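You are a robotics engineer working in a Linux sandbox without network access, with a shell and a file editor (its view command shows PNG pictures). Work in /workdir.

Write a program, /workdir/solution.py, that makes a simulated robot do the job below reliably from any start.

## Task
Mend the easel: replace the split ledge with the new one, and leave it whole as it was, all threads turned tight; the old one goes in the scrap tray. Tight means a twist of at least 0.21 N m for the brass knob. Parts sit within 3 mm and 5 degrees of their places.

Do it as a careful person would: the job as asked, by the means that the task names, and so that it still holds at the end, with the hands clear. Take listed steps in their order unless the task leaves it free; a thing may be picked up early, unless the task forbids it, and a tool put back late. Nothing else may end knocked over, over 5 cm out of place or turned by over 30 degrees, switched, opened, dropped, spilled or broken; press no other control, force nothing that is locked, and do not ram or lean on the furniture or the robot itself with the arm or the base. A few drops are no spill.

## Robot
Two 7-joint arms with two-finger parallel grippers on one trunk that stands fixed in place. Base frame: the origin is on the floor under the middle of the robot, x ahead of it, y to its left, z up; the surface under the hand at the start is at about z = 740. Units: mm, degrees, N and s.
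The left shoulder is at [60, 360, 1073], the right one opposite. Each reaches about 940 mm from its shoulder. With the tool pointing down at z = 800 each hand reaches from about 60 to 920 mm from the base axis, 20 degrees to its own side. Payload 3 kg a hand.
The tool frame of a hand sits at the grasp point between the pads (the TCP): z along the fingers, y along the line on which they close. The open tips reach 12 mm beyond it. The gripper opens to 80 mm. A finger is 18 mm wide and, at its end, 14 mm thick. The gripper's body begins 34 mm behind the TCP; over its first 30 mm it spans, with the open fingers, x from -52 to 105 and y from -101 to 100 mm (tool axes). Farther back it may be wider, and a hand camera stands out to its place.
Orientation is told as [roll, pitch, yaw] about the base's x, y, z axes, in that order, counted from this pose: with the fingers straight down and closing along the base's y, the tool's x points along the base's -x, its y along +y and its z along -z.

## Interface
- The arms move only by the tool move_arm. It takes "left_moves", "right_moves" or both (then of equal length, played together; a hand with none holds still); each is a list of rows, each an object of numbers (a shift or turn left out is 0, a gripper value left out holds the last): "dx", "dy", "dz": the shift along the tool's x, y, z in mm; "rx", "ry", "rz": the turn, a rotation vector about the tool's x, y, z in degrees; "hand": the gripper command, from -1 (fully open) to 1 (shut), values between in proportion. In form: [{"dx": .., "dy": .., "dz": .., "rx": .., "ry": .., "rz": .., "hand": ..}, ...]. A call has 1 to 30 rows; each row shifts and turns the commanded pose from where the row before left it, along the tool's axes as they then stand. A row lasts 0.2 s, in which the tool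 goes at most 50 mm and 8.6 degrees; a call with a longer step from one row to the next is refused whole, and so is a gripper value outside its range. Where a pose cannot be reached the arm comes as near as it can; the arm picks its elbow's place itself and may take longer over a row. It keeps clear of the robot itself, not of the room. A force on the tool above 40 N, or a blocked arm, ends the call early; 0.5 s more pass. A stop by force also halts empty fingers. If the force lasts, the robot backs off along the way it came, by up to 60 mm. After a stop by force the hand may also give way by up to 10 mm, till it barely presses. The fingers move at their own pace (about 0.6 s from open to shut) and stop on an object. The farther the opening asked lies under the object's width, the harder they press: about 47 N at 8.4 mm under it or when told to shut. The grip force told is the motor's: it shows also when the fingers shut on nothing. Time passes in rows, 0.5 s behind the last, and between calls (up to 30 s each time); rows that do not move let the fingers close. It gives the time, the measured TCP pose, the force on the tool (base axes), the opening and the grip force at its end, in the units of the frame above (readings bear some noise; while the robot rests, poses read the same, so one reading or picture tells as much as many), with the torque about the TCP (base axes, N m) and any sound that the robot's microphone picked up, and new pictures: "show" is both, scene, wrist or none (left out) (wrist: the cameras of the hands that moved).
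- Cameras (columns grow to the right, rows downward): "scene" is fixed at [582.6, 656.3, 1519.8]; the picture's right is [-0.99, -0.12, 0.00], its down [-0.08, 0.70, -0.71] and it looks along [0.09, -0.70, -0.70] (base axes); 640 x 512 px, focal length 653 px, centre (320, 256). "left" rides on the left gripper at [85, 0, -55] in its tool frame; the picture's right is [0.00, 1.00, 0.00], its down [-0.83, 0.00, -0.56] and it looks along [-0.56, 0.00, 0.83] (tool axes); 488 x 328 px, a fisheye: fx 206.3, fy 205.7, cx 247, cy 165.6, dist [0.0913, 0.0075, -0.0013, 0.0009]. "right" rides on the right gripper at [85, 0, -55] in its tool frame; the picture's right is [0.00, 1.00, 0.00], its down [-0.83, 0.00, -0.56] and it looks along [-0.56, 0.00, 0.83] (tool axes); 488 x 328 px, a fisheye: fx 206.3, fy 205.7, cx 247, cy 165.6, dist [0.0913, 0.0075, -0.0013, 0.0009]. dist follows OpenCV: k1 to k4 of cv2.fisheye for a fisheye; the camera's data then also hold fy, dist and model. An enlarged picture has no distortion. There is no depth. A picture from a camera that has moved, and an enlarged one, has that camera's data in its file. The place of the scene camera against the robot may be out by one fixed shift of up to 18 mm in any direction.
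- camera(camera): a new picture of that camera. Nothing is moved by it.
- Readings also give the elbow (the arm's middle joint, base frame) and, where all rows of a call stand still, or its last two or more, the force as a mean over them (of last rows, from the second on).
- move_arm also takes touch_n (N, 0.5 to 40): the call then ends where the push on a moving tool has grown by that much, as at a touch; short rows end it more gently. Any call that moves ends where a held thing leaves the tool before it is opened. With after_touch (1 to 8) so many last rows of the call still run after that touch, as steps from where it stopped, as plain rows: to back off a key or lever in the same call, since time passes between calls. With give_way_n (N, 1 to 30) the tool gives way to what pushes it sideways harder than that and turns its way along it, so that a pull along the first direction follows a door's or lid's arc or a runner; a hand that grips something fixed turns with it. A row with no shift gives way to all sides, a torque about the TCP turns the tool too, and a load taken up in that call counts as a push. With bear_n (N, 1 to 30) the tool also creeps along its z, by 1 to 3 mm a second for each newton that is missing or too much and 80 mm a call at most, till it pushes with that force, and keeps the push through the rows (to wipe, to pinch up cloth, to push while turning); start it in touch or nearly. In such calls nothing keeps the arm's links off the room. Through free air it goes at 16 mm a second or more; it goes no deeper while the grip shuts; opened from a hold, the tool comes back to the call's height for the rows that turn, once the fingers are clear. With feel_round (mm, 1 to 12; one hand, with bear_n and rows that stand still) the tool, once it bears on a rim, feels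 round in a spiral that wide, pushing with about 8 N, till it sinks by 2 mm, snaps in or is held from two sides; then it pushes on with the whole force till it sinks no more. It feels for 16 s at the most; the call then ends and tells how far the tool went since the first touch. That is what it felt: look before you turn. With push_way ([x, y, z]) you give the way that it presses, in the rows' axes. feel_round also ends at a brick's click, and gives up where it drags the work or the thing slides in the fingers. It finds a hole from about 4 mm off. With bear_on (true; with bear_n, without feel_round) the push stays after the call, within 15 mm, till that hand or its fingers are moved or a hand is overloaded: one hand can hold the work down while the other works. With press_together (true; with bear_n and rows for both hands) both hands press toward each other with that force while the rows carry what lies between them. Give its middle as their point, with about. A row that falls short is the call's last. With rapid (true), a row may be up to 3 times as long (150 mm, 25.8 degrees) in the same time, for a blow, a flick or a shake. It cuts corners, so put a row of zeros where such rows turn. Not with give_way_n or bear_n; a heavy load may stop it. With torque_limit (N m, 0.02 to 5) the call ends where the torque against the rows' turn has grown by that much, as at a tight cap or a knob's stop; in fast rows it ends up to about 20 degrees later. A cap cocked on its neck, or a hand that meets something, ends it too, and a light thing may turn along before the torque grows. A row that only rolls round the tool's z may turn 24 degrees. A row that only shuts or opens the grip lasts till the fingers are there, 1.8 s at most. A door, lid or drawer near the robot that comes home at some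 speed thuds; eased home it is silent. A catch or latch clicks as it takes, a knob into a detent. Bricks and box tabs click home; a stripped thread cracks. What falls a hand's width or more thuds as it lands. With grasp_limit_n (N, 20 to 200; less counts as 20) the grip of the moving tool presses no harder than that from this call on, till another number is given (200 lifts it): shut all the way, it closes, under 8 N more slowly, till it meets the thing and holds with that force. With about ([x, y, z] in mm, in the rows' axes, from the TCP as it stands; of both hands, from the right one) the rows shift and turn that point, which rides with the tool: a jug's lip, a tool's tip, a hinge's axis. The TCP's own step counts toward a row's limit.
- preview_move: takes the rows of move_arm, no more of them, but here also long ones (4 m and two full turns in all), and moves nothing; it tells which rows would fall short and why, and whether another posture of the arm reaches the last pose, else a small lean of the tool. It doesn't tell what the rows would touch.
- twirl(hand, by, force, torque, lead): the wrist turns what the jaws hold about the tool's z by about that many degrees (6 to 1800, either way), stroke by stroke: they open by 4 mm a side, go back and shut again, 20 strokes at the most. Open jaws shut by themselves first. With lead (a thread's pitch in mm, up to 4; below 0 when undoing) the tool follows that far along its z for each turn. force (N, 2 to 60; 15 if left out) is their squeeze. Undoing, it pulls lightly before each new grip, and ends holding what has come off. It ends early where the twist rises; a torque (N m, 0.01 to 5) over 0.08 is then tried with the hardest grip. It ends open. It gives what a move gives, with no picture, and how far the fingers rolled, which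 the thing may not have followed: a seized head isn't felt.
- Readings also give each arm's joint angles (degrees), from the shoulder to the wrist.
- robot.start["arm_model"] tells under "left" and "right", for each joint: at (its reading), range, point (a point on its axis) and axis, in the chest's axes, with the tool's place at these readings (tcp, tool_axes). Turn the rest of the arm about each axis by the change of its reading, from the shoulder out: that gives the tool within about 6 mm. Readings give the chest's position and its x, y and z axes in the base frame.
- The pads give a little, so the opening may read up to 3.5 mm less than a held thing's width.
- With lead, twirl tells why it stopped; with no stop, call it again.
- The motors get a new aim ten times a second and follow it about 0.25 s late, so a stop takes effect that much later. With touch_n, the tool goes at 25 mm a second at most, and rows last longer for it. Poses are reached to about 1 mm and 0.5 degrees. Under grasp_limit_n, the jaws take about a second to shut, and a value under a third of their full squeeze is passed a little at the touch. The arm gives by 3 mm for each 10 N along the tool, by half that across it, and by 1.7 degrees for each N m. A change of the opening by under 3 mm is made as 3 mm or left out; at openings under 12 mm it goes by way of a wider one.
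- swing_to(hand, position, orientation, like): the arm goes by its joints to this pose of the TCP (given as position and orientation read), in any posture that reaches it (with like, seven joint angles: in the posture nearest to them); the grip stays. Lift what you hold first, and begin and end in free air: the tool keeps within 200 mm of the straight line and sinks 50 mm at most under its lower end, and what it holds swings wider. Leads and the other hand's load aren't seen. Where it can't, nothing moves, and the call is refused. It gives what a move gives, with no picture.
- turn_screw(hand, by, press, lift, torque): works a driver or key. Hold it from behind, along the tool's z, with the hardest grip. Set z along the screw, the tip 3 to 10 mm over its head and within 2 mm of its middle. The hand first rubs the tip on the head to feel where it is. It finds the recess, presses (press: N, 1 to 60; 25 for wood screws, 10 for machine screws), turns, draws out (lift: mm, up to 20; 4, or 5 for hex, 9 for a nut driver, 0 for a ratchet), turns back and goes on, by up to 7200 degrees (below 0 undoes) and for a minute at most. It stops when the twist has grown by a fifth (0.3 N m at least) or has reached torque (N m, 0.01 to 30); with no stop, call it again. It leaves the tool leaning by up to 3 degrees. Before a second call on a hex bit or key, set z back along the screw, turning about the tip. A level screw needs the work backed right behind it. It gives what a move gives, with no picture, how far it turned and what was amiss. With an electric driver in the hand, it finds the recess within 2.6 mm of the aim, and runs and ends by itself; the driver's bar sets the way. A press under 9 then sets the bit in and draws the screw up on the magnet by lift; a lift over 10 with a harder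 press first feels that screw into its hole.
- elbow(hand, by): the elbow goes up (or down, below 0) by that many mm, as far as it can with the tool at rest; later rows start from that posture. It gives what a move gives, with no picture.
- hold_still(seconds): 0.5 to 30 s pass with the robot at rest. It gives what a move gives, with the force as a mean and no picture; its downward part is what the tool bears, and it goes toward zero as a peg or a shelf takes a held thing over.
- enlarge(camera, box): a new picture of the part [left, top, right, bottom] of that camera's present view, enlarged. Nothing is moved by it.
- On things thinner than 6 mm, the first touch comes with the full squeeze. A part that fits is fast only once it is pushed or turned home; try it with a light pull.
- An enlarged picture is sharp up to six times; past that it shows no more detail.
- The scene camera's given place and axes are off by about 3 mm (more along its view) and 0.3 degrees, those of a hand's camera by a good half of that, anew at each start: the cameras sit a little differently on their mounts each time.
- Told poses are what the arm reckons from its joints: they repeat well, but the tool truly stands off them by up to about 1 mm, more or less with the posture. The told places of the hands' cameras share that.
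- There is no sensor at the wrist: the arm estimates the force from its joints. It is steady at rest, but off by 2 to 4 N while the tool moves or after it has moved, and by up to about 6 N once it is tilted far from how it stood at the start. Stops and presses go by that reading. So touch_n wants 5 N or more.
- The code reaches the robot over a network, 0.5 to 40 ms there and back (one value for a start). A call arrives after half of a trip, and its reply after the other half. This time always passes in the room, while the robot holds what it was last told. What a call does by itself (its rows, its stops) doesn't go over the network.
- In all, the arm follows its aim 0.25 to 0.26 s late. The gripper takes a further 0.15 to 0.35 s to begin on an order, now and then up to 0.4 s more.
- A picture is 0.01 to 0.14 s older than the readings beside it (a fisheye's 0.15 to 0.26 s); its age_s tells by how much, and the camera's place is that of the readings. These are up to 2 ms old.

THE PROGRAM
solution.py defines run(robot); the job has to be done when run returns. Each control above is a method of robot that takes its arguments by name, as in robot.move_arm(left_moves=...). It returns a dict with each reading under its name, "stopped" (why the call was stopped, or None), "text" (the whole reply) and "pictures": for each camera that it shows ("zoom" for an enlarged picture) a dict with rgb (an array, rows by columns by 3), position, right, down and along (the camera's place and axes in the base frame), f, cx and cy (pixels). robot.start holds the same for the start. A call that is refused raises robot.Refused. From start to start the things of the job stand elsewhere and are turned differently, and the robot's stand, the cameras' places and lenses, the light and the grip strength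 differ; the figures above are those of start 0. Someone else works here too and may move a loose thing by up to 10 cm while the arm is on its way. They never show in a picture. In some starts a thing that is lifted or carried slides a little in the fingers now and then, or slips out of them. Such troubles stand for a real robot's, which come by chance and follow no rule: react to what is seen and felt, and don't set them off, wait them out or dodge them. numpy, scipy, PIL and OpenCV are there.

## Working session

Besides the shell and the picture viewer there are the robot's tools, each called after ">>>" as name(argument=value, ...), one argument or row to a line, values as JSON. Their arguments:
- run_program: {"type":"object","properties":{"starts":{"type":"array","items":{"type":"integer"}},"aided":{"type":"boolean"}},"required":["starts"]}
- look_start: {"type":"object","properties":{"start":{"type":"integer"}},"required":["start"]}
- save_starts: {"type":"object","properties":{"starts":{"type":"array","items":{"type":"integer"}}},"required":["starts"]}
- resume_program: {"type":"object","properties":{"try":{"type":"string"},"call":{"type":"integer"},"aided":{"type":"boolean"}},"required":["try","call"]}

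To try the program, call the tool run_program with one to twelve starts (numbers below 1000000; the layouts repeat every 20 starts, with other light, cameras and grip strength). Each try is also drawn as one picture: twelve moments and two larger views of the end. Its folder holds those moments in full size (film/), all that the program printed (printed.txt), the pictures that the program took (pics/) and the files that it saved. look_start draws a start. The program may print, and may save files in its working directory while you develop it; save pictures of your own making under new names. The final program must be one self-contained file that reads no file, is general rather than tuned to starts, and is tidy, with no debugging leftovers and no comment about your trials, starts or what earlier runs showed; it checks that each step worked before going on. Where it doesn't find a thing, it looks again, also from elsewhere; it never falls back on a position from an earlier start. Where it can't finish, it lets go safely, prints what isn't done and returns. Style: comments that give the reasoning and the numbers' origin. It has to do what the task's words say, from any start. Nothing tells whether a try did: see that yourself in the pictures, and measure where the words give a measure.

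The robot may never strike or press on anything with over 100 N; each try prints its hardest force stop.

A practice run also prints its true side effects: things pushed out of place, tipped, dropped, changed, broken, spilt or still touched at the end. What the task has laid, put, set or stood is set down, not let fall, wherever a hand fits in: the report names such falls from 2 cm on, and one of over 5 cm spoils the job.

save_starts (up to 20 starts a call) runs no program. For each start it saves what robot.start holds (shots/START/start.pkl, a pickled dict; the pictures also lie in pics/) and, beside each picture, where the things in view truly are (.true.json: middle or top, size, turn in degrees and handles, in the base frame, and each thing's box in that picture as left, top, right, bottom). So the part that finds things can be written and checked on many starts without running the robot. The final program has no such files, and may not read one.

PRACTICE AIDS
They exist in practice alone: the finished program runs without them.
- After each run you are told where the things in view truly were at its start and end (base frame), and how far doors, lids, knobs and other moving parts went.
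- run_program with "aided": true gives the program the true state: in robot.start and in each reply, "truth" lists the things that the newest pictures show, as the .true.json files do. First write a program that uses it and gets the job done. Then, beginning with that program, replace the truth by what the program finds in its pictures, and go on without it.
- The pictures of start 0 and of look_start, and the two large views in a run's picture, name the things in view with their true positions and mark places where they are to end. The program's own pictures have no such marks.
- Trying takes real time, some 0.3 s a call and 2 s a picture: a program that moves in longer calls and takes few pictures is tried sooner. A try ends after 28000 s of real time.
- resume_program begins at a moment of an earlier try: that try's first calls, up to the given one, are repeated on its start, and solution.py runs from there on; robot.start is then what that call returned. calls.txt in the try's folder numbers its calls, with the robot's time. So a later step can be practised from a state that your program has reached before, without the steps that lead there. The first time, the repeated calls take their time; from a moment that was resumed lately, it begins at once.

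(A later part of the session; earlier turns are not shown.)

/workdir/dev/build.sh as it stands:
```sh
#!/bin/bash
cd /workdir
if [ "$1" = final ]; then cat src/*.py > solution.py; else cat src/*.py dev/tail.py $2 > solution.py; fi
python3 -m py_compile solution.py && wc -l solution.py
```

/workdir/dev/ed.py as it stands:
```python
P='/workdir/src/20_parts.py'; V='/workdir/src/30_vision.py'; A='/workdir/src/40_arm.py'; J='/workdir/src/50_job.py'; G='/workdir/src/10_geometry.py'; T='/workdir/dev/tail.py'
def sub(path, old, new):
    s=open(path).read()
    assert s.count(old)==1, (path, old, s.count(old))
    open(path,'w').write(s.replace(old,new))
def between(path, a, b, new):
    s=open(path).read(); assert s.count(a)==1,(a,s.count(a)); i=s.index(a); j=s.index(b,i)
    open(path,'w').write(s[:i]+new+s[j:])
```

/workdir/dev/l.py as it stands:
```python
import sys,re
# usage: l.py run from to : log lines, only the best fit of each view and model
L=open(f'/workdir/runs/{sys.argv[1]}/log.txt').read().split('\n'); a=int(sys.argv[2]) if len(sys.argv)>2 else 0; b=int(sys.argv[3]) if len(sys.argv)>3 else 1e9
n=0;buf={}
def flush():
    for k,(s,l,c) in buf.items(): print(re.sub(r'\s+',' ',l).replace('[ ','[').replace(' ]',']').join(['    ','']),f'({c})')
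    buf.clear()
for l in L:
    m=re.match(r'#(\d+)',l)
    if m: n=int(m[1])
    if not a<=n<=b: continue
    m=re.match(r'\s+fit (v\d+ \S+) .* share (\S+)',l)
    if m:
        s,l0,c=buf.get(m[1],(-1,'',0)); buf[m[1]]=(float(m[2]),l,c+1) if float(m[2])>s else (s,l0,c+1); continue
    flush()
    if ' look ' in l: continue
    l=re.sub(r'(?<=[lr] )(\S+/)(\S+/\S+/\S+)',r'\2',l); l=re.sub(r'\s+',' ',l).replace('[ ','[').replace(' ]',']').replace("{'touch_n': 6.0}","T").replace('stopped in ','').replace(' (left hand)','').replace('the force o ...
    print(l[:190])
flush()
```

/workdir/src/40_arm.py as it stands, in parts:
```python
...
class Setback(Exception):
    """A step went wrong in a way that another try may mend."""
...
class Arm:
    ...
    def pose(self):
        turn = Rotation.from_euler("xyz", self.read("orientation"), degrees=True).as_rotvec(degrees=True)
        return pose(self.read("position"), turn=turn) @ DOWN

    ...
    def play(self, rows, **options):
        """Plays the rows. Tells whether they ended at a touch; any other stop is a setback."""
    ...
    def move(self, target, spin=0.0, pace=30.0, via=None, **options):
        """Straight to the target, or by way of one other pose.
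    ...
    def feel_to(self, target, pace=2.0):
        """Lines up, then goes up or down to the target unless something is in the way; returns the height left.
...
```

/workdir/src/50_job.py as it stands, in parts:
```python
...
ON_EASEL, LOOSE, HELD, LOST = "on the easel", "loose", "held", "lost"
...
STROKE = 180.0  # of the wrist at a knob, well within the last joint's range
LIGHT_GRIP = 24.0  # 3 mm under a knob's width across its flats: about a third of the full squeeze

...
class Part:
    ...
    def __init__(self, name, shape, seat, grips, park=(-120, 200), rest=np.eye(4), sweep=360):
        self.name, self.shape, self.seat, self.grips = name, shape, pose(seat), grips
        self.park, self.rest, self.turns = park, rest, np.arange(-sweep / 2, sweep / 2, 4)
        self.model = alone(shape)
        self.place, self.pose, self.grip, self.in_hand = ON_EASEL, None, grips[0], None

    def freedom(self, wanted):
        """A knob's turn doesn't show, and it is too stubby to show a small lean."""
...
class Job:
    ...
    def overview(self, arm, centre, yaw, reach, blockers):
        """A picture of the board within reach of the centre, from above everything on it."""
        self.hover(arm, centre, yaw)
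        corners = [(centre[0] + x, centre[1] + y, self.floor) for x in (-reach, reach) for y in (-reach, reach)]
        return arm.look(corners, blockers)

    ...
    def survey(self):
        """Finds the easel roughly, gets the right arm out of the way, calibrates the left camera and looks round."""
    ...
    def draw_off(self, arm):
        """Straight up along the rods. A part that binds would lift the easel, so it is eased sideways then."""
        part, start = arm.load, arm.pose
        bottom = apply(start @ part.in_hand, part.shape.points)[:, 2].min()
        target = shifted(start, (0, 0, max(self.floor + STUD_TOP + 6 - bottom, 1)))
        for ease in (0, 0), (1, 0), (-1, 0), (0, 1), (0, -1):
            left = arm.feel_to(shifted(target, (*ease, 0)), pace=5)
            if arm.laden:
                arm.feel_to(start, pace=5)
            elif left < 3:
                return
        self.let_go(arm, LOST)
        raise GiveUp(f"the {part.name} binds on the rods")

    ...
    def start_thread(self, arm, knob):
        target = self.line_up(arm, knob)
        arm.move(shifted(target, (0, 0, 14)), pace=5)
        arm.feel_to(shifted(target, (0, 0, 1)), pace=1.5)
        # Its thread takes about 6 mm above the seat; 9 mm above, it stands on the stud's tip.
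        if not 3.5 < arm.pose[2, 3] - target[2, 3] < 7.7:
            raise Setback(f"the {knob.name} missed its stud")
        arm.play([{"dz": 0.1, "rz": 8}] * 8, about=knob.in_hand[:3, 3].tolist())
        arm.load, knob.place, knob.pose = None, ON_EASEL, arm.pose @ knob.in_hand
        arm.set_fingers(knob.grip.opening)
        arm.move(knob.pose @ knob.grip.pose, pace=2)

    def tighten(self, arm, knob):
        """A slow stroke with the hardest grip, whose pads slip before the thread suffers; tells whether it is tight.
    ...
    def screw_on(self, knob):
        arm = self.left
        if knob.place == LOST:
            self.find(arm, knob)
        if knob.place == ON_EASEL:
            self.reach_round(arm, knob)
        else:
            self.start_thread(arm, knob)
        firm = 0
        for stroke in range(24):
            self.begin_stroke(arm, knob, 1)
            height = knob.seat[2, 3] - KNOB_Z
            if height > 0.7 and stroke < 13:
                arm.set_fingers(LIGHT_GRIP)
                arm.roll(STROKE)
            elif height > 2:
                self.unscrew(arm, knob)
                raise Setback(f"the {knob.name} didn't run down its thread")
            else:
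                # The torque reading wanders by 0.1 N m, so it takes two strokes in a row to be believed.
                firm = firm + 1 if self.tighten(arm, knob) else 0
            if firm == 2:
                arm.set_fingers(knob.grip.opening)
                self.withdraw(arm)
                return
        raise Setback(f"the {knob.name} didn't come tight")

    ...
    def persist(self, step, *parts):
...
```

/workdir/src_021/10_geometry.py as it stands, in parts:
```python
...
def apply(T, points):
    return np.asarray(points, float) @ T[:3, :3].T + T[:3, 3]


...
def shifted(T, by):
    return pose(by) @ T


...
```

```bash
cd /workdir && python3 dev/l.py 024_start6 540 602 | cut -c1-150
```

```text
#540 954s l screw_on/begin_stroke/set_fingers [569.7 40.5 951.7] [-0.1 -0.2 -169.2] F[-0.8 -0.4 0.6] Tz 0.11 w46.1 g0.1 q7 -135 
#541 957s l screw_on/begin_stroke/roll [569.8 38.5 953.5] [-0.2 0.1 10.4] F[0.6 1.1 -0.4] Tz 0.2 w46.1 g0.0 q7 39 
     fit v542 KNOB [570.17 39.86 933.13] [0. 0. 101.] share 0.91 moved [2.16 0.5 -1.94] (3)
 ends v542 KNOB 0.84
#543 958s l screw_on/begin_stroke [569.7 38.8 952.2] [-0.2 0.1 10.4] F[0.4 1.1 -0.3] Tz 0.29 w46.1 g0.0 q7 39 
== tighten left left knob
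#544 960s l screw_on/tighten/step [569.7 38.8 952.4] [-0.2 0.1 8.9] F[-0.6 0.9 0.6] Tz 0.21 w46.1 g0.1 q7 38 
#545 961s l screw_on/tighten/step [569.7 38.7 952.4] [-0.2 0.1 6.5] F[-1.2 1.5 1.9] Tz 0.16 w46.1 g0.0 q7 35 
#546 962s l screw_on/tighten/step [569.7 38.6 952.4] [-0.2 0.1 4.7] F[-0.8 1.4 2.] Tz 0.09 w46.1 g0.1 q7 34 
#547 963s l screw_on/tighten/step [569.7 38.5 952.2] [-0.3 0. 2.9] F[-1.4 0.6 2.3] Tz 0.23 w46.1 g0.1 q7 32 
#548 964s l screw_on/tighten/step [569.7 38.4 952.2] [-0.3 0. 0.7] F[-1.6 0.1 0.8] Tz 0.16 w46.1 g0.1 q7 30 
#549 965s l screw_on/tighten/step [569.7 38.4 952.2] [-0.3 0. -1.1] F[-0.6 -0.1 0.6] Tz 0.07 w46.1 g0.0 q7 28 
#550 967s l tighten/clasp/set_fingers [570.6 41. 951.8] [-0.2 0.1 -1.3] F[-2.4 4.1 1.4] Tz -0.02 w26.7 g41.8 q7 28 
#551 968s l screw_on/tighten [570.5 41.2 951.6] [-0.3 0.1 -1.3] F[-0.5 4.1 3.] Tz 0.02 w26.7 g41.1 q7 28 
#552 969s l screw_on/tighten/step [570.5 41.1 951.6] [-0.2 0.1 -8.3] F[-2.4 5.7 2.] Tz 0.07 w26.7 g40.7 q7 21 
#553 970s l screw_on/tighten/step [570.5 41. 951.5] [-0.2 0.1 -15.1] F[0.1 2.7 2.2] Tz 0.13 w26.7 g41.1 q7 14 
#554 971s l screw_on/tighten/step [570.5 40.9 951.5] [-0.2 0.1 -22.1] F[-2.6 3.3 4.2] Tz 0.07 w26.7 g41.3 q7 8 
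#555 972s l screw_on/tighten/step [570.5 40.8 951.5] [-0.2 0.1 -29.4] F[-3.1 3.6 3.4] Tz 0.16 w26.7 g41.2 q7 0 
#556 973s l screw_on/tighten/step [570.4 40.7 951.5] [-0.2 0.1 -36.4] F[-1.5 3.2 3.3] Tz 0.21 w26.7 g41.1 q7 -6 
#557 974s l screw_on/tighten/step [570.4 40.6 951.4] [-0.1 0.1 -43.5] F[-2. 4.6 1.8] Tz 0.03 w26.7 g40.8 q7 -13 
#558 975s l screw_on/tighten/step [570.3 40.5 951.4] [-0.1 0.1 -50.2] F[-1.7 3. 2.5] Tz -0.02 w26.7 g41.1 q7 -19 
#559 976s l screw_on/tighten/step [570.5 40.2 951.5] [-0.1 0.1 -57.1] F[-0.2 3.1 2.8] Tz 0.18 w26.7 g40.7 q7 -26 
#560 978s l screw_on/tighten/step [570.4 40.2 951.5] [-0.1 0.1 -64.1] F[0.2 3.3 3.6] Tz 0.02 w26.7 g40.9 q7 -33 
#561 979s l screw_on/tighten/step [570.4 40.1 951.5] [-0.1 0.1 -71.3] F[0.1 3.9 3.6] Tz 0.08 w26.7 g40.9 q7 -40 
#562 980s l screw_on/tighten/step [570.3 40. 951.4] [0. 0.1 -78.3] F[-0.1 5. 4.1] Tz -0.01 w26.7 g40.8 q7 -46 
#563 981s l screw_on/tighten/step [570.2 40. 951.4] [0. 0.1 -85.3] F[-2.2 4.3 4.1] Tz 0.18 w26.7 g40.5 q7 -53 
#564 982s l screw_on/tighten/step [570.1 40. 951.4] [0. 0.1 -92.1] F[-2.3 4.7 3.5] Tz 0.16 w26.7 g40.9 q7 -59 
#565 983s l screw_on/tighten/step [570.1 40. 951.4] [0. 0.2 -99.1] F[-2.3 4. 3.6] Tz -0.03 w26.7 g40.8 q7 -66 
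#566 984s l screw_on/tighten/step [570. 39.9 951.4] [0. 0.2 -106.2] F[-1.5 4.1 3.6] Tz 0.14 w26.7 g41.1 q7 -73 
#567 986s l screw_on/tighten/step [570. 39.9 951.3] [0. 0.2 -113.2] F[-0.3 5.2 1.9] Tz 0.12 w26.7 g41.0 q7 -80 
#568 987s l screw_on/tighten/step [570. 40. 951.3] [0. 0.2 -120.] F[-3. 3.7 3.1] Tz 0.12 w26.7 g41.3 q7 -86 
#569 988s l screw_on/tighten/step [569.6 39.9 951.] [0. 0.2 -127.] F[-3.1 2.8 1.8] Tz 0.2 w26.7 g41.0 q7 -93 
#570 989s l screw_on/tighten/step [569.6 39.9 951.] [0. 0.3 -133.9] F[-0.2 3.5 3.] Tz 0.25 w26.7 g41.2 q7 -100 
#571 990s l screw_on/tighten/step [569.6 39.9 950.9] [-0.1 0. -141.1] F[0.9 3.2 2.1] Tz 0.2 w26.9 g41.2 q7 -107 
#572 991s l screw_on/tighten/step [569.5 39.9 950.8] [-0.1 0.1 -147.6] F[-1.2 2.2 3.5] Tz 0.29 w26.9 g41.0 q7 -113 
#573 992s l screw_on/tighten/step [569.5 40. 950.8] [-0.1 0.1 -154.5] F[1.2 1.9 2.7] Tz 0.44 w26.9 g41.0 q7 -120 
#574 993s l screw_on/tighten/step [569.9 40. 950.8] [-0.1 0.2 -159.5] F[0.9 2.8 1.1] Tz 0.66 w26.6 g41.4 q7 -125 
#575 994s l screw_on/tighten/step [569.1 39.8 950.8] [0. 0.3 -164.7] F[-0.7 5.4 1.5] Tz 0.52 w26.7 g41.2 q7 -130 
#576 995s l screw_on/tighten [569.2 39.8 950.8] [0. 0.3 -164.9] F[0. 5. 0.4] Tz 0.42 w26.7 g41.1 q7 -130 
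 twist [-0.08 -0.02 -0.08 0.01 0.06 -0.12 -0.17 0.03 -0.13 -0.07 -0.16 0.03 0.01 -0.18 -0.01 -0.03 -0.03 0.05 0.1 0.05 0.14 0.29 0.51 0.37]
#577 996s l screw_on/begin_stroke/set_fingers [570. 38.9 951.9] [0.1 -0.2 -165.4] F[1.3 2.2 0.] Tz 0.09 w45.8 g0.1 q7 -131 
#578 1000s l screw_on/begin_stroke/roll [570.1 38.7 952.2] [-0.1 -0.3 10.7] F[0.3 -0.1 1.3] Tz 0.01 w45.8 g0.0 q7 40 
     fit v579 KNOB [571.17 39.28 933.1] [0. 0. 100.4] share 0.88 moved [2.19 0.49 -1.91] (3)
 ends v579 KNOB 0.82
#580 1001s l screw_on/begin_stroke [570.1 38.7 952.2] [-0.1 -0.3 10.6] F[0.3 -0.2 1.3] Tz 0.01 w45.8 g0.1 q7 40 
== tighten left left knob
#581 1002s l screw_on/tighten/step [570.1 38.7 952.2] [-0.1 -0.3 8.6] F[0.2 0. 0.9] Tz 0.1 w45.8 g0.2 q7 38 
#582 1003s l screw_on/tighten/step [570.1 38.7 952.3] [-0.1 -0.3 6.6] F[0.5 0. 0.4] Tz -0.01 w45.8 g0.1 q7 36 
#583 1004s l screw_on/tighten/step [570. 38.7 951.5] [-0.1 -0.3 4.7] F[0.2 0. 0.2] Tz 0.06 w45.8 g0.1 q7 34 
#584 1005s l screw_on/tighten/step [570. 38.6 951.6] [-0.1 -0.3 2.7] F[0.2 0.4 -0.4] Tz -0.03 w45.8 g0.0 q7 32 
#585 1006s l screw_on/tighten/step [570. 38.6 951.6] [-0.1 -0.3 0.6] F[0.2 1.1 -0.5] Tz 0.0 w45.8 g0.1 q7 30 
#586 1007s l screw_on/tighten/step [570. 38.5 951.6] [-0.1 -0.3 -1.2] F[0.5 1. 0.] Tz 0.14 w45.8 g0.0 q7 28 
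#587 1009s l tighten/clasp/set_fingers [570.2 40.8 951.1] [-0.2 -0.2 -1.1] F[0.6 2.4 0.1] Tz 0.16 w26.7 g40.7 q7 28 
#588 1010s l screw_on/tighten [570.2 40.8 951.1] [-0.2 -0.2 -1.1] F[-0.3 2.8 2.3] Tz 0.17 w26.7 g40.6 q7 28 
#589 1011s l screw_on/tighten/step [570.5 40.8 951.] [0.1 -0.1 -7.8] F[-1.4 4.9 4.3] Tz 0.42 w26.9 g41.2 q7 22 
#590 1012s l screw_on/tighten/step [570.4 40.9 950.9] [0.1 -0.1 -12.7] F[1.8 3.5 2.7] Tz 0.32 w26.9 g40.9 q7 17 
#591 1013s l screw_on/tighten/step [570.4 41. 950.9] [0.1 -0.2 -17.4] F[2.2 4.4 3.2] Tz 0.26 w26.6 g40.2 q7 12 
#592 1014s l screw_on/tighten/step [571.6 40.4 951.] [0. -0.4 -22.5] F[3.2 3.3 3.6] Tz 0.47 w26.7 g40.4 q7 7 
#593 1015s l screw_on/tighten/step [571.8 40.4 951.] [0. -0.3 -27.9] F[2.3 3.4 0.8] Tz 0.26 w26.9 g41.0 q7 2 
#594 1016s l screw_on/tighten/step [572.1 40.5 951.1] [0. -0.3 -32.6] F[3.5 4.6 2.3] Tz 0.35 w26.9 g40.7 q7 -2 
#595 1018s l screw_on/tighten/step [571.9 40.7 951.3] [0.2 -0.4 -37.5] F[4.5 5.5 2.3] Tz 0.38 w26.9 g40.5 q7 -7 
#596 1019s l screw_on/tighten/step [572. 40.8 951.3] [0.3 -0.1 -42.4] F[4.5 6.4 0.8] Tz 0.49 w26.7 g40.6 q7 -12 
#597 1019s l screw_on/tighten [572. 40.8 951.3] [0.3 -0.1 -42.6] F[4.2 6.3 0.2] Tz 0.36 w26.7 g40.7 q7 -12 
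 twist [0.38 0.28 0.22 0.43 0.22 0.31 0.34 0.45]
#598 1021s l screw_on/begin_stroke/set_fingers [573.3 40.8 951.1] [0.1 0.1 -42.6] F[-0.3 2.3 0.9] Tz 0.03 w45.8 g0.1 q7 -12 
#599 1023s l screw_on/begin_stroke/roll [570. 39.1 951.7] [0. 0. 13.8] F[-1.6 1.1 0.2] Tz 0.09 w45.8 g0.2 q7 43 
     fit v600 KNOB [578.58 36.14 932.86] [0. 0. 106.7] share 0.84 moved [2.25 0.49 -1.82] (5)
 ends v600 KNOB 0.70
!! screw_on Setback('the left knob was no longer where it had been seen')
#601 1025s l withdraw/rise/move [569.8 39.4 989.2] [0. 0. 13.7] F[-0.3 -0.4 -0.2] Tz -0.08 w45.8 g0.1 q7 44 
== screw_on left knob
#602 1028s l go/travel/move [569.5 38.8 1004.6] [0. 0.1 -89.4] F[-0.2 1.6 0.2] Tz -0.03 w45.8 g0.0 q7 -57 
```

```bash
cd /workdir/dev && python3 - <<'EOF'
from ed import *
sub(J,'''LIGHT_GRIP = ''','''NUDGES = [(0, 0), (1, 0), (-1, 0), (0, 1), (0, -1)]  # the arm reaches a pose only to about 1 mm
LIGHT_GRIP = ''')
sub(J,'''        for ease in (0, 0), (1, 0), (-1, 0), (0, 1), (0, -1):
            left = arm.feel_to(shifted(target, (*ease, 0)), pace=5)''','''        for nudge in NUDGES:
            left = arm.feel_to(shifted(target, (*nudge, 0)), pace=5)''')
between(J,'''        arm.move(shifted(target, (0, 0, 14)), pace=5)''','''        arm.play([{"dz": 0.1''','''        for nudge in NUDGES:
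            arm.move(shifted(target, (*nudge, 14)), pace=5)
            arm.feel_to(shifted(target, (*nudge, 1)), pace=1.5)
            # Its thread takes about 6 mm above the seat; 9 mm above, it stands on the stud's tip.
            if 3.5 < arm.pose[2, 3] - target[2, 3] < 7.7:
                break
        else:
            raise Setback(f"the {knob.name} missed its stud")
''')
sub(J,'''        self.place, self.pose, self.grip, self.in_hand = ON_EASEL, None, grips[0], None
''','''        self.place, self.pose, self.grip, self.in_hand = ON_EASEL, None, grips[0], None
        self.firm_strokes = 0  # of a knob: how many in a row have found it tight
''')
sub(J,'''        firm = 0
''','')
sub(J,'''                firm = firm + 1 if self.tighten(arm, knob) else 0
            if firm == 2:''','''                knob.firm_strokes = knob.firm_strokes + 1 if self.tighten(arm, knob) else 0
            if knob.firm_strokes >= 2:''')
EOF
cd ..; dev/build.sh dev; awk 'length>120{print FILENAME": "FNR": "length}' src/*.py; python3 dev/l.py 024_start13 225 262 | cut -c1-170
```

```text
1475 solution.py
#225 404s l unscrew/begin_stroke/roll [671.9 -68.6 957.7] [0.1 0.2 -170.1] F[0.7 -0.7 1.6] Tz -0.05 w46.1 g0.0 q7 -124 
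     fit v226 KNOB [672.12 -69.79 939.82] [0. 0. -80.] share 0.88 moved [0.11 0.05 1.02] (3)
 ends v226 KNOB 0.82
#227 405s l take_off/unscrew/begin_stroke [671.9 -68.6 959.] [0.1 0.2 -170.1] F[-0.3 -1. 1.5] Tz -0.02 w46.1 g0.0 q7 -124 
#228 406s l take_off/unscrew/set_fingers [671.9 -68.9 958.9] [0.1 0.2 -170.1] F[0. -1.4 1.] Tz -0.05 w27.2 g18.1 q7 -124 
#229 410s l take_off/unscrew/roll [672.2 -69. 959.] [-0.2 0.1 9.9] F[0.2 0.3 -0.4] Tz 0.03 w27.2 g17.9 q7 45 
#230 411s l unscrew/clasp/set_fingers [672.2 -69. 959.] [-0.2 0.1 9.9] F[0. -0.1 -0.4] Tz 0.04 w26.9 g35.2 q7 45 
#231 412s l take_off/unscrew/comes_off [672.1 -69.2 961.8] [-0.2 0.1 9.9] F[2. -1. -1.6] Tz -0.08 w26.9 g34.9 q7 45 
#232 413s l unscrew/comes_off/move [672.3 -69. 967.3] [-0.2 0.1 9.9] F[0.5 -1.6 -1.3] Tz 0.0 w26.9 g34.9 q7 45 
#233 414s l draw_off/feel_to/move T [672.1 -68.9 967.9] [-0.2 0.1 9.9] F[1.5 -1.4 0.] Tz -0.08 w26.9 g35.4 q7 45 
#234 415s l withdraw/rise/move [672.1 -68.8 982.7] [-0.2 0.1 9.9] F[1.5 -1. -0.4] Tz -0.13 w26.9 g35.2 q7 45 
== park left
#235 420s l go/travel/move [601.3 364. 982.3] [0.3 0.2 -89.6] F[0.9 -1.4 0.9] Tz 0.03 w26.9 g35.1 q7 -90 
#236 422s l go/travel/move [600.7 362.6 817.8] [0. -0.3 -90.1] F[0.8 -2. 1.6] Tz 0.14 w26.9 g34.8 q7 -90 
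== see_load left
     fit v237 KNOB [600.17 361.39 798.15] [-0.3 0. -0.1] share 0.90 moved [-0.53 -1.12 -0.47] (1)
 ends v237 KNOB 0.91
 ends v237 KNOB 0.91
 in hand [-1.11 -0.52 0.66] [0. 0. 0.]
#238 424s l set_down/feel_to/move T [601.6 365.4 777.8] [0.1 0.2 -90.1] F[1.1 -1.6 0.2] Tz 0.1 w26.9 g35.4 q7 -90 
#239 427s l set_down/feel_to/move T [601.6 365.7 769.1] [0. -0.3 -89.6] F[0.5 -0.6 0.9] Tz 0.1 w26.9 g34.7 q7 -91 STOP row 8: touch; the commanded pose now li 
#240 428s l set_down/feel_to/move T [601.4 364.5 768.9] [0.1 0.2 -90.1] F[-0.2 -0.5 1.5] Tz 0.05 w26.9 g35.0 q7 -90 STOP row 4: touch; the commanded pose now li 
#241 429s l set_down/let_go/set_fingers [601.3 364.5 768.9] [0.1 0.2 -90.1] F[0. -0.7 1.5] Tz 0.05 w46.1 g0.1 q7 -90 
#242 430s l withdraw/rise/move [602.2 364.2 811.5] [0.1 0.2 -90.1] F[0. -0.9 -1.1] Tz -0.09 w46.1 g0.1 q7 -90 
== take_off crown bar
#243 432s l go/travel/move [602.2 364.7 975.5] [0.1 0.2 -90.1] F[0.7 -2.8 -0.2] Tz 0.0 w46.1 g0.0 q7 -90 
#244 436s l go/travel/move [671.8 -15.4 1004.4] [-0.2 -0.1 -90.] F[0.8 -0.3 0.4] Tz 0.13 w46.1 g0.1 q7 -55 
     fit v245 EASEL [671.33 -15.63 749.4] [0. 0. 0.39] share 0.57 moved [-0.23 1.03 0.] (3)
#246 442s l pick/reach_round/set_fingers [671.9 -15. 1004.5] [-0.1 -0.2 -89.9] F[0.5 -0.7 1.] Tz 0.09 w41.9 g0.0 q7 -55 
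#247 444s l go/travel/move [671. -15.2 967.4] [-0.2 -0.2 -90.] F[-0.1 -0.2 1.5] Tz 0.05 w41.9 g0.0 q7 -54 
#248 446s l reach_round/feel_to/move T [671.7 -15.5 942.9] [-0.1 0.3 -89.5] F[1.2 -2.8 1.5] Tz 0.16 w41.9 g0.1 q7 -53 
#249 448s l reach_round/feel_to/move T [671.8 -16.2 935.] [-0.1 0.3 -89.5] F[0.7 -1.6 1.5] Tz -0.07 w41.9 g0.0 q7 -53 
     fit v250 CROWN [671.2 -15.9 920.64] [0. 0. 0.47] share 0.94 moved [-0.12 -0.28 -0.76] (3)
 ends v250 CROWN 0.96
#251 449s l pick/reach_round/move T [670.7 -15.3 934.3] [0.3 -0.3 -89.4] F[0.5 -0.3 1.5] Tz 0.09 w41.9 g0.1 q7 -53 
#252 450s l pick/clasp/set_fingers [671.1 -15.2 934.3] [0.4 -0.3 -89.4] F[0.7 -0.3 1.6] Tz 0.09 w23.0 g36.0 q7 -53 
#253 453s l draw_off/feel_to/move T [670.8 -15.8 962.2] [0.3 -0.3 -89.4] F[-0.7 -0.6 0.5] Tz -0.07 w23.0 g36.4 q7 -54 
#254 454s l withdraw/rise/move [670.7 -15.5 977.7] [0.3 -0.3 -89.4] F[0.1 -0.7 2.] Tz 0.0 w23.0 g35.5 q7 -54 
== park left
#255 456s l go/travel/move [510.8 145.3 977.8] [0. -0.2 -90.] F[1.1 -1.9 0.7] Tz 0.06 w0.0 g24.7 q7 -65 STOP row 9: the held thing left the tool; the commanded pose is no
!! park Setback('the crown bar slipped out of the fingers')
!! take_off Setback('the crown bar slipped out of the fingers')
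#256 457s l back_off/set_fingers [511. 145.1 978.] [0. -0.2 -90.] F[0.4 -1.1 1.] Tz -0.06 w17.9 g0.0 q7 -65 
== take_off crown bar
#257 459s l go/travel/move [510.5 144.7 1049.4] [0. -0.2 -90.] F[1.2 -1.4 0.] Tz -0.02 w17.9 g0.1 q7 -66 
     fit v258 CROWN [407.7 37.4 749.25] [-0.87 13.24 0.31] share 0.54 moved [-1.83 0.67 -0.15] (10)
#259 464s l go/travel/move [407.3 38.9 831.7] [-0.1 0.2 -89.8] F[0.5 -0.3 1.4] Tz 0.17 w17.9 g0.1 q7 -39 
     fit v260 CROWN [426.53 21.37 748.6] [-0.89 6.56 -0.05] share 0.57 moved [2.84 -0.03 -0.65] (5)
 ends v260 CROWN 0.13
#261 473s l go/travel/move [410.7 101.9 833.2] [-0.1 0.1 -89.8] F[1.7 -4. -1.1] Tz 0.17 w17.9 g0.1 q7 -47 
     fit v262 CROWN [402.81 92.17 749.25] [-3.35 0.25 0.05] share 0.48 moved [-0.85 -0.41 -0.17] (5)
```

```bash
cd /workdir; python3 dev/l.py 024_start13 257 285 | cut -c1-170; cd dev;  K=0.8 python3 f.py 4 024_start13 258 260 262 264 266 268
```

```text
#257 459s l go/travel/move [510.5 144.7 1049.4] [0. -0.2 -90.] F[1.2 -1.4 0.] Tz -0.02 w17.9 g0.1 q7 -66 
     fit v258 CROWN [407.7 37.4 749.25] [-0.87 13.24 0.31] share 0.54 moved [-1.83 0.67 -0.15] (10)
#259 464s l go/travel/move [407.3 38.9 831.7] [-0.1 0.2 -89.8] F[0.5 -0.3 1.4] Tz 0.17 w17.9 g0.1 q7 -39 
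     fit v260 CROWN [426.53 21.37 748.6] [-0.89 6.56 -0.05] share 0.57 moved [2.84 -0.03 -0.65] (5)
 ends v260 CROWN 0.13
#261 473s l go/travel/move [410.7 101.9 833.2] [-0.1 0.1 -89.8] F[1.7 -4. -1.1] Tz 0.17 w17.9 g0.1 q7 -47 
     fit v262 CROWN [402.81 92.17 749.25] [-3.35 0.25 0.05] share 0.48 moved [-0.85 -0.41 -0.17] (5)
#263 479s l go/travel/move [510.3 146. 1050.] [-0.3 -0.1 0.1] F[0. -1.4 1.1] Tz 0.06 w17.9 g0.1 q7 24 
     fit v264 CROWN [513.57 142.38 749.4] [0. 0. 0.34] share 0.76 moved [-1.23 -0.17 0.] (10)
#265 484s l go/travel/move [511.8 142.3 836.8] [0.1 0.4 -89.3] F[1.9 -2. 1.] Tz 0.05 w17.9 g0.1 q7 -56 
     fit v266 CROWN [512.79 141.37 749.59] [-0.46 2.84 1.02] share 0.90 moved [0.86 -1.77 -4.41] (3)
 ends v266 CROWN 0.79
== take_off canvas holder
#267 486s l go/travel/move [511.4 143.7 976.2] [0.1 0.4 -89.2] F[1.3 -1.8 -0.4] Tz 0.07 w17.9 g0.0 q7 -63 
#268 489s l go/travel/move [659.7 -16. 1005.] [-0.2 0. -89.6] F[1. -0.1 0.4] Tz 0.02 w17.9 g0.1 q7 -52 
     fit v269 EASEL [672.15 -15.66 749.4] [0. 0. 0.51] share 0.48 moved [0.82 -0.03 0.] (3)
#270 496s l pick/reach_round/set_fingers [659.7 -15.8 1005.2] [-0.1 -0.1 -89.6] F[-0.2 -0.9 0.8] Tz -0.01 w65.6 g0.1 q7 -52 
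#271 498s l go/travel/move [661.3 -16.4 937.2] [-0.1 -0.1 -89.6] F[0.3 0.1 0.9] Tz 0.08 w65.6 g0.0 q7 -51 
#272 499s l reach_round/feel_to/move T [661.6 -15.6 914.1] [0.4 -0.2 -89.6] F[-0.9 -0.6 -0.5] Tz 0.12 w65.6 g0.0 q7 -50 
#273 501s l reach_round/feel_to/move T [661.6 -15.4 906.1] [-0.1 -0.1 -89.6] F[0.1 -1.8 1.6] Tz 0.17 w65.6 g0.0 q7 -51 
     fit v274 HOLDER [671.97 -15.6 889.27] [0. 0. 0.62] share 0.87 moved [-0.17 0.06 -0.13] (3)
 ends v274 HOLDER 0.82
#275 502s l pick/reach_round/move T [660.9 -16.4 907.3] [-0.1 0.2 -89.2] F[0.7 -1.1 0.] Tz 0.03 w65.6 g0.0 q7 -50 
#276 504s l pick/clasp/set_fingers [660.8 -16.4 907.1] [-0.1 0.2 -89.2] F[0.7 -1.1 0.] Tz 0.03 w47.4 g35.9 q7 -50 
#277 508s l draw_off/feel_to/move T [660.4 -16.7 972.3] [-0.1 0.2 -89.2] F[1.6 -1.4 -0.8] Tz -0.06 w47.4 g36.0 q7 -51 
#278 509s l withdraw/rise/move [660.4 -16.6 982.2] [-0.1 0.2 -89.2] F[0.2 -0.4 0.3] Tz -0.08 w47.4 g36.4 q7 -51 
== park left
#279 513s l go/travel/move [523.9 313.4 982.4] [-9.5 0.2 -90.] F[1.7 -1.3 0.2] Tz -0.04 w47.4 g36.5 q7 -85 
#280 515s l go/travel/move [523.4 312.5 820.6] [-9.4 -0.4 -90.] F[0.3 -1.5 0.9] Tz 0.04 w47.4 g35.5 q7 -83 
== see_load left
     fit v281 HOLDER [530.96 313.08 801.43] [-0.6 9.4 -0.02] share 0.86 moved [-0.38 0.03 0.23] (1)
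 ends v281 HOLDER 0.89
 ends v281 HOLDER 0.89
 in hand [0.77 -0.41 0.68] [0. -0.2 0.]
#282 518s l set_down/feel_to/move T [524.2 313.3 778.9] [-9.7 0.5 -90.] F[-0.6 -1.6 0.6] Tz 0.07 w47.4 g35.9 q7 -80 
#283 520s l set_down/feel_to/move T [523.7 313.7 770.7] [-9.3 0.1 -90.] F[0.3 -0.6 1.7] Tz 0.05 w47.4 g36.4 q7 -80 STOP row 8: touch; the commanded pose now li 
#284 521s l set_down/feel_to/move T [524.1 312.9 770.8] [-9.5 0.1 -89.7] F[-0.3 -0.8 1.5] Tz 0.02 w47.4 g35.9 q7 -80 STOP row 3: touch; the commanded pose now li 
#285 522s l set_down/let_go/set_fingers [523.1 313.2 770.9] [-9.5 0.1 -89.7] F[-0.3 -1.7 1.3] Tz 0.07 w66.2 g0.1 q7 -80 Traceback (most recent call last):
  File "/workdir/dev/f.py", line 18, in <module>
    v=mkview(d,fs[0]); im=draw(v,[(mkmodel(f),f['T']) for f in best.values()] if not os.environ.get('RAW') else [],k)
               ~~^^^
IndexError: list index out of range
```

View /workdir/dev/m.png

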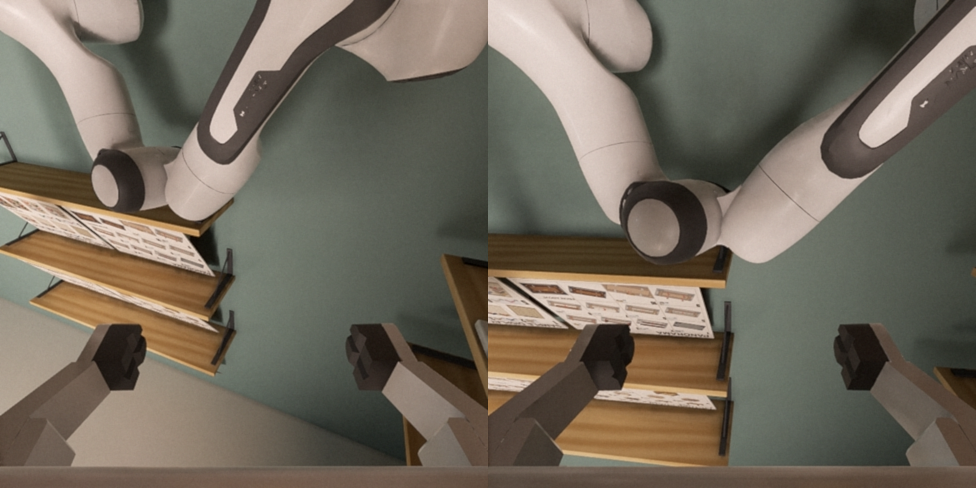

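```bash
cd /workdir/dev;  K=0.8 python3 f.py 3 024_start13 258 260 262 264 266; grep "fit v258" ../runs/024_start13/log.txt | cut -c1-130
```

```text
(780, 1170, 3)
      fit v258 CROWN [409.53  36.73 749.4 ] [0.   0.   1.76] share 0.25 moved [-1.27  0.18  0.  ]
      fit v258 CROWN [434.82  98.55 749.4 ] [0.   0.   0.32] share 0.24 moved [0.02 0.   0.  ]
      fit v258 CROWN [434.77 104.55 749.4 ] [0.   0.   0.29] share 0.24 moved [-0.03 -0.    0.  ]
      fit v258 CROWN [434.84  92.55 749.4 ] [0.   0.   0.26] share 0.24 moved [0.04 0.   0.  ]
      fit v258 CROWN [410.79 102.58 749.4 ] [0.   0.   0.29] share 0.24 moved [-0.01  0.04  0.  ]
      fit v258 CROWN [407.7   37.4  749.25] [-0.87 13.24  0.31] share 0.54 moved [-1.83  0.67 -0.15]
      fit v258 CROWN [434.82  98.55 749.41] [-0.   -0.01  0.32] share 0.24 moved [0.   0.   0.01]
      fit v258 CROWN [434.77 104.55 749.41] [-0.   -0.01  0.29] share 0.24 moved [-0.   -0.    0.01]
      fit v258 CROWN [434.84  92.55 749.41] [-0.   -0.01  0.27] share 0.24 moved [0.   0.   0.01]
      fit v258 CROWN [410.67 102.58 749.41] [0.01 0.39 0.27] share 0.24 moved [-0.12 -0.01  0.01]
```

View /workdir/dev/m.png

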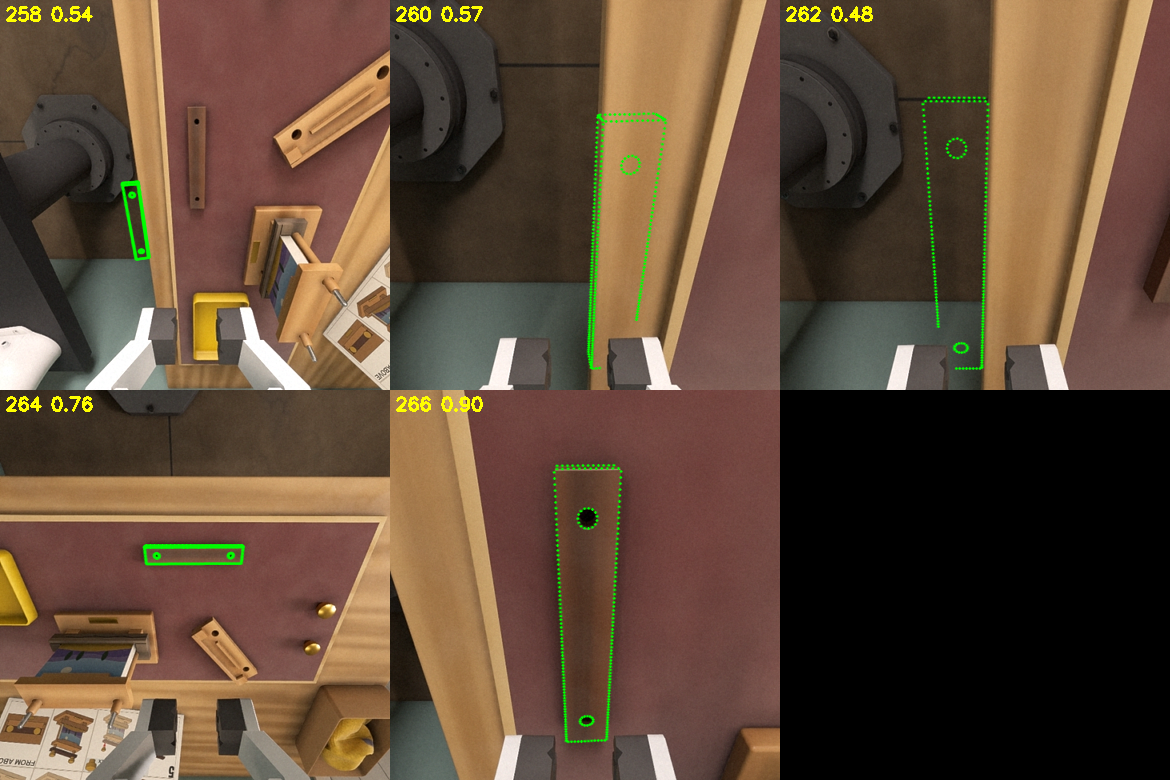

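```bash
cd /workdir && cat > dev/x_over.py <<'EOF'
def _do(self):
    self.survey()
    for part in (*self.knobs, self.crown, self.holder, self.canvas): self.persist(self.take_off, part)
    self.persist(self.scrap, self.old)
    out = []
    for x, y, yaw in (-160, 160, 0), (-160, 160, 90), (-130, 330, 0), (-130, 330, -90), (-160, 0, 0), (-160, 0, 90), (-20, 380, 0), (-20, 380, 90), (-60, 200, 0), (0, 100, -90), (-80, 80, 0), (-100, 260, 90):
        c = apply(self.home, (x, y, 0))
        v = self.overview(self.left, c[:2], yaw, 200, [])
        out.append(dict(centre=c, rgb=v.rgb, frame=v.frame, focal=v.focal, pp=v.centre, H=self.left.pose, opening=self.left.opening))
    _pickle.dump(dict(views=out, easel=self.easel, parts={p.name: p.pose for p in self.parts}, tray=self.tray, leaflet=self.leaflet), open('over.pkl', 'wb'))
Job.do = _do
EOF
dev/build.sh dev dev/x_over.py
```

```text
1486 solution.py
```

>>> run_program(
  starts=[16,13,5,11],
  aided=true,
)

```text
start 16: the program ran to its end; ended at 653 s after 382 calls; force stops 0; side effects: none; picture: runs/026_start16/film.png
truly, at the start (base frame, mm): new ledge middle [609.0, 200.0, 760.0], turned 90.0 degrees; little canvas middle [503.0, 35.0, 844.0], turned -90.0 degrees; canvas holder middle [511.0, 35.0, 892.0], turned -90.0 degrees; crown bar middle [522.0, 35.0, 927.0], turned -90.0 degrees; brass knob middle [522.0, 90.0, 945.0], turned -90.0 degrees; brass knob middle [522.0, -20.0, 945.0], turned -90.0 degrees; split ledge middle [511.0, 35.0, 796.0], turned -90.0 degrees; easel scrap top [417.0, -200.0, 753.0], turned -90.0 degrees; scrap tray middle [417.0, -200.0, 763.0], turned -90.0 degrees; leaflet middle [821.0, 142.0, 873.0], turned -100.0 degrees; easel foot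 middle [517.0, 35.0, 845.0], turned -90.0 degrees
truly, at the end (base frame, mm): new ledge middle [609.0, 201.0, 760.0], turned 90.0 degrees; little canvas middle [363.0, 35.0, 794.0], turned -90.0 degrees; canvas holder middle [371.0, 365.0, 756.0], turned -90.0 degrees; crown bar middle [362.0, 195.0, 755.0], turned -90.0 degrees; brass knob middle [532.0, 416.0, 761.0], turned 171.0 degrees; brass knob middle [451.0, 416.0, 761.0], turned -6.0 degrees; split ledge middle [420.0, -201.0, 764.0], turned -90.0 degrees; easel scrap top [417.0, -199.0, 753.0], turned -90.0 degrees; scrap tray middle [417.0, -199.0, 763.0], turned -90.0 degrees; easel foot middle [515.0, 36.0, 845.0], turned -89.0 degrees; repair job board middle [477.0, 36.0, 744.0], turned -90.0 degrees
Trying again: the split ledge slipped out of the fingers.
real 706 cpu 55 calls 382 offs [0.6]

start 13: the program ran to its end; ended at 641 s after 372 calls; force stops 0; side effects: none; picture: runs/026_start13/film.png
truly, at the start (base frame, mm): new ledge middle [701.0, 208.0, 760.0], turned 38.0 degrees; little canvas middle [653.0, -15.0, 844.0], turned -90.0 degrees; canvas holder middle [661.0, -15.0, 892.0], turned -90.0 degrees; crown bar middle [672.0, -15.0, 927.0], turned -90.0 degrees; brass knob middle [672.0, 40.0, 945.0], turned -90.0 degrees; brass knob middle [672.0, -70.0, 945.0], turned -90.0 degrees; split ledge middle [661.0, -15.0, 796.0], turned -90.0 degrees; easel scrap top [567.0, -250.0, 753.0], turned -90.0 degrees; scrap tray middle [567.0, -250.0, 763.0], turned -90.0 degrees
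truly, at the end (base frame, mm): new ledge middle [701.0, 207.0, 760.0], turned 38.0 degrees; little canvas middle [512.0, -14.0, 794.0], turned -90.0 degrees; canvas holder middle [511.0, 315.0, 756.0], turned -90.0 degrees; crown bar middle [512.0, 145.0, 755.0], turned -90.0 degrees; brass knob middle [682.0, 366.0, 761.0], turned -20.0 degrees; brass knob middle [601.0, 365.0, 761.0], turned -10.0 degrees; split ledge middle [569.0, -251.0, 764.0], turned -90.0 degrees; easel scrap top [567.0, -250.0, 753.0], turned -90.0 degrees; scrap tray middle [567.0, -250.0, 763.0], turned -90.0 degrees; easel foot middle [666.0, -12.0, 845.0], turned -88.0 degrees; leaflet middle [974.0, -104.0, 873.0], turned -98.0 degrees; repair job board middle [627.0, -15.0, 744.0], turned -90.0 degrees
real 695 cpu 52 calls 372 offs None

start 5: the program ran to its end; ended at 626 s after 361 calls; force stops 0; side effects: none; picture: runs/026_start5/film.png
truly, at the start (base frame, mm): new ledge middle [564.0, 201.0, 760.0], turned 45.0 degrees; little canvas middle [453.0, -15.0, 844.0], turned -90.0 degrees; canvas holder middle [461.0, -15.0, 892.0], turned -90.0 degrees; crown bar middle [472.0, -15.0, 927.0], turned -90.0 degrees; brass knob middle [472.0, 40.0, 945.0], turned -90.0 degrees; brass knob middle [472.0, -70.0, 945.0], turned -90.0 degrees; split ledge middle [461.0, -15.0, 796.0], turned -90.0 degrees; easel scrap top [367.0, -250.0, 753.0], turned -90.0 degrees
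truly, at the end (base frame, mm): new ledge middle [564.0, 201.0, 760.0], turned 45.0 degrees; little canvas middle [312.0, -14.0, 794.0], turned -90.0 degrees; canvas holder middle [373.0, 256.0, 756.0], turned -90.0 degrees; crown bar middle [313.0, 145.0, 755.0], turned -90.0 degrees; brass knob middle [484.0, 366.0, 761.0], turned -9.0 degrees; brass knob middle [403.0, 366.0, 761.0], turned -174.0 degrees; split ledge middle [371.0, -251.0, 764.0], turned -90.0 degrees; easel scrap top [367.0, -251.0, 753.0], turned -90.0 degrees; scrap tray middle [367.0, -251.0, 763.0], turned -90.0 degrees; easel foot middle [466.0, -16.0, 845.0], turned -89.0 degrees; repair job board middle [427.0, -16.0, 744.0], turned -90.0 degrees; leaflet middle [792.0, -89.0, 873.0], turned -101.0 degrees
real 666 cpu 48 calls 361 offs None

start 11: the program ran to its end; ended at 622 s after 350 calls; force stops 0; side effects: none; picture: runs/026_start11/film.png
truly, at the start (base frame, mm): new ledge middle [741.0, 216.0, 760.0], turned 23.0 degrees; little canvas middle [703.0, 35.0, 844.0], turned -90.0 degrees; canvas holder middle [711.0, 35.0, 892.0], turned -90.0 degrees; crown bar middle [722.0, 35.0, 927.0], turned -90.0 degrees; brass knob middle [722.0, 90.0, 945.0], turned -90.0 degrees; brass knob middle [722.0, -20.0, 945.0], turned -90.0 degrees; split ledge middle [711.0, 35.0, 796.0], turned -90.0 degrees; easel scrap top [617.0, -200.0, 753.0], turned -90.0 degrees; scrap tray middle [617.0, -200.0, 763.0], turned -90.0 degrees
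truly, at the end (base frame, mm): new ledge middle [742.0, 216.0, 760.0], turned 23.0 degrees; little canvas middle [561.0, 33.0, 794.0], turned -90.0 degrees; canvas holder middle [559.0, 363.0, 756.0], turned -90.0 degrees; crown bar middle [561.0, 193.0, 755.0], turned -90.0 degrees; brass knob middle [728.0, 415.0, 761.0], turned 156.0 degrees; brass knob middle [648.0, 414.0, 761.0], turned 169.0 degrees; split ledge middle [623.0, -201.0, 764.0], turned -90.0 degrees; easel scrap top [617.0, -200.0, 753.0], turned -90.0 degrees; scrap tray middle [617.0, -200.0, 763.0], turned -90.0 degrees; easel foot middle [718.0, 34.0, 845.0], turned -89.0 degrees; repair job board middle [677.0, 35.0, 744.0], turned -90.0 degrees; leaflet middle [1002.0, -6.0, 873.0], turned -78.0 degrees
real 660 cpu 57 calls 350 offs None
```

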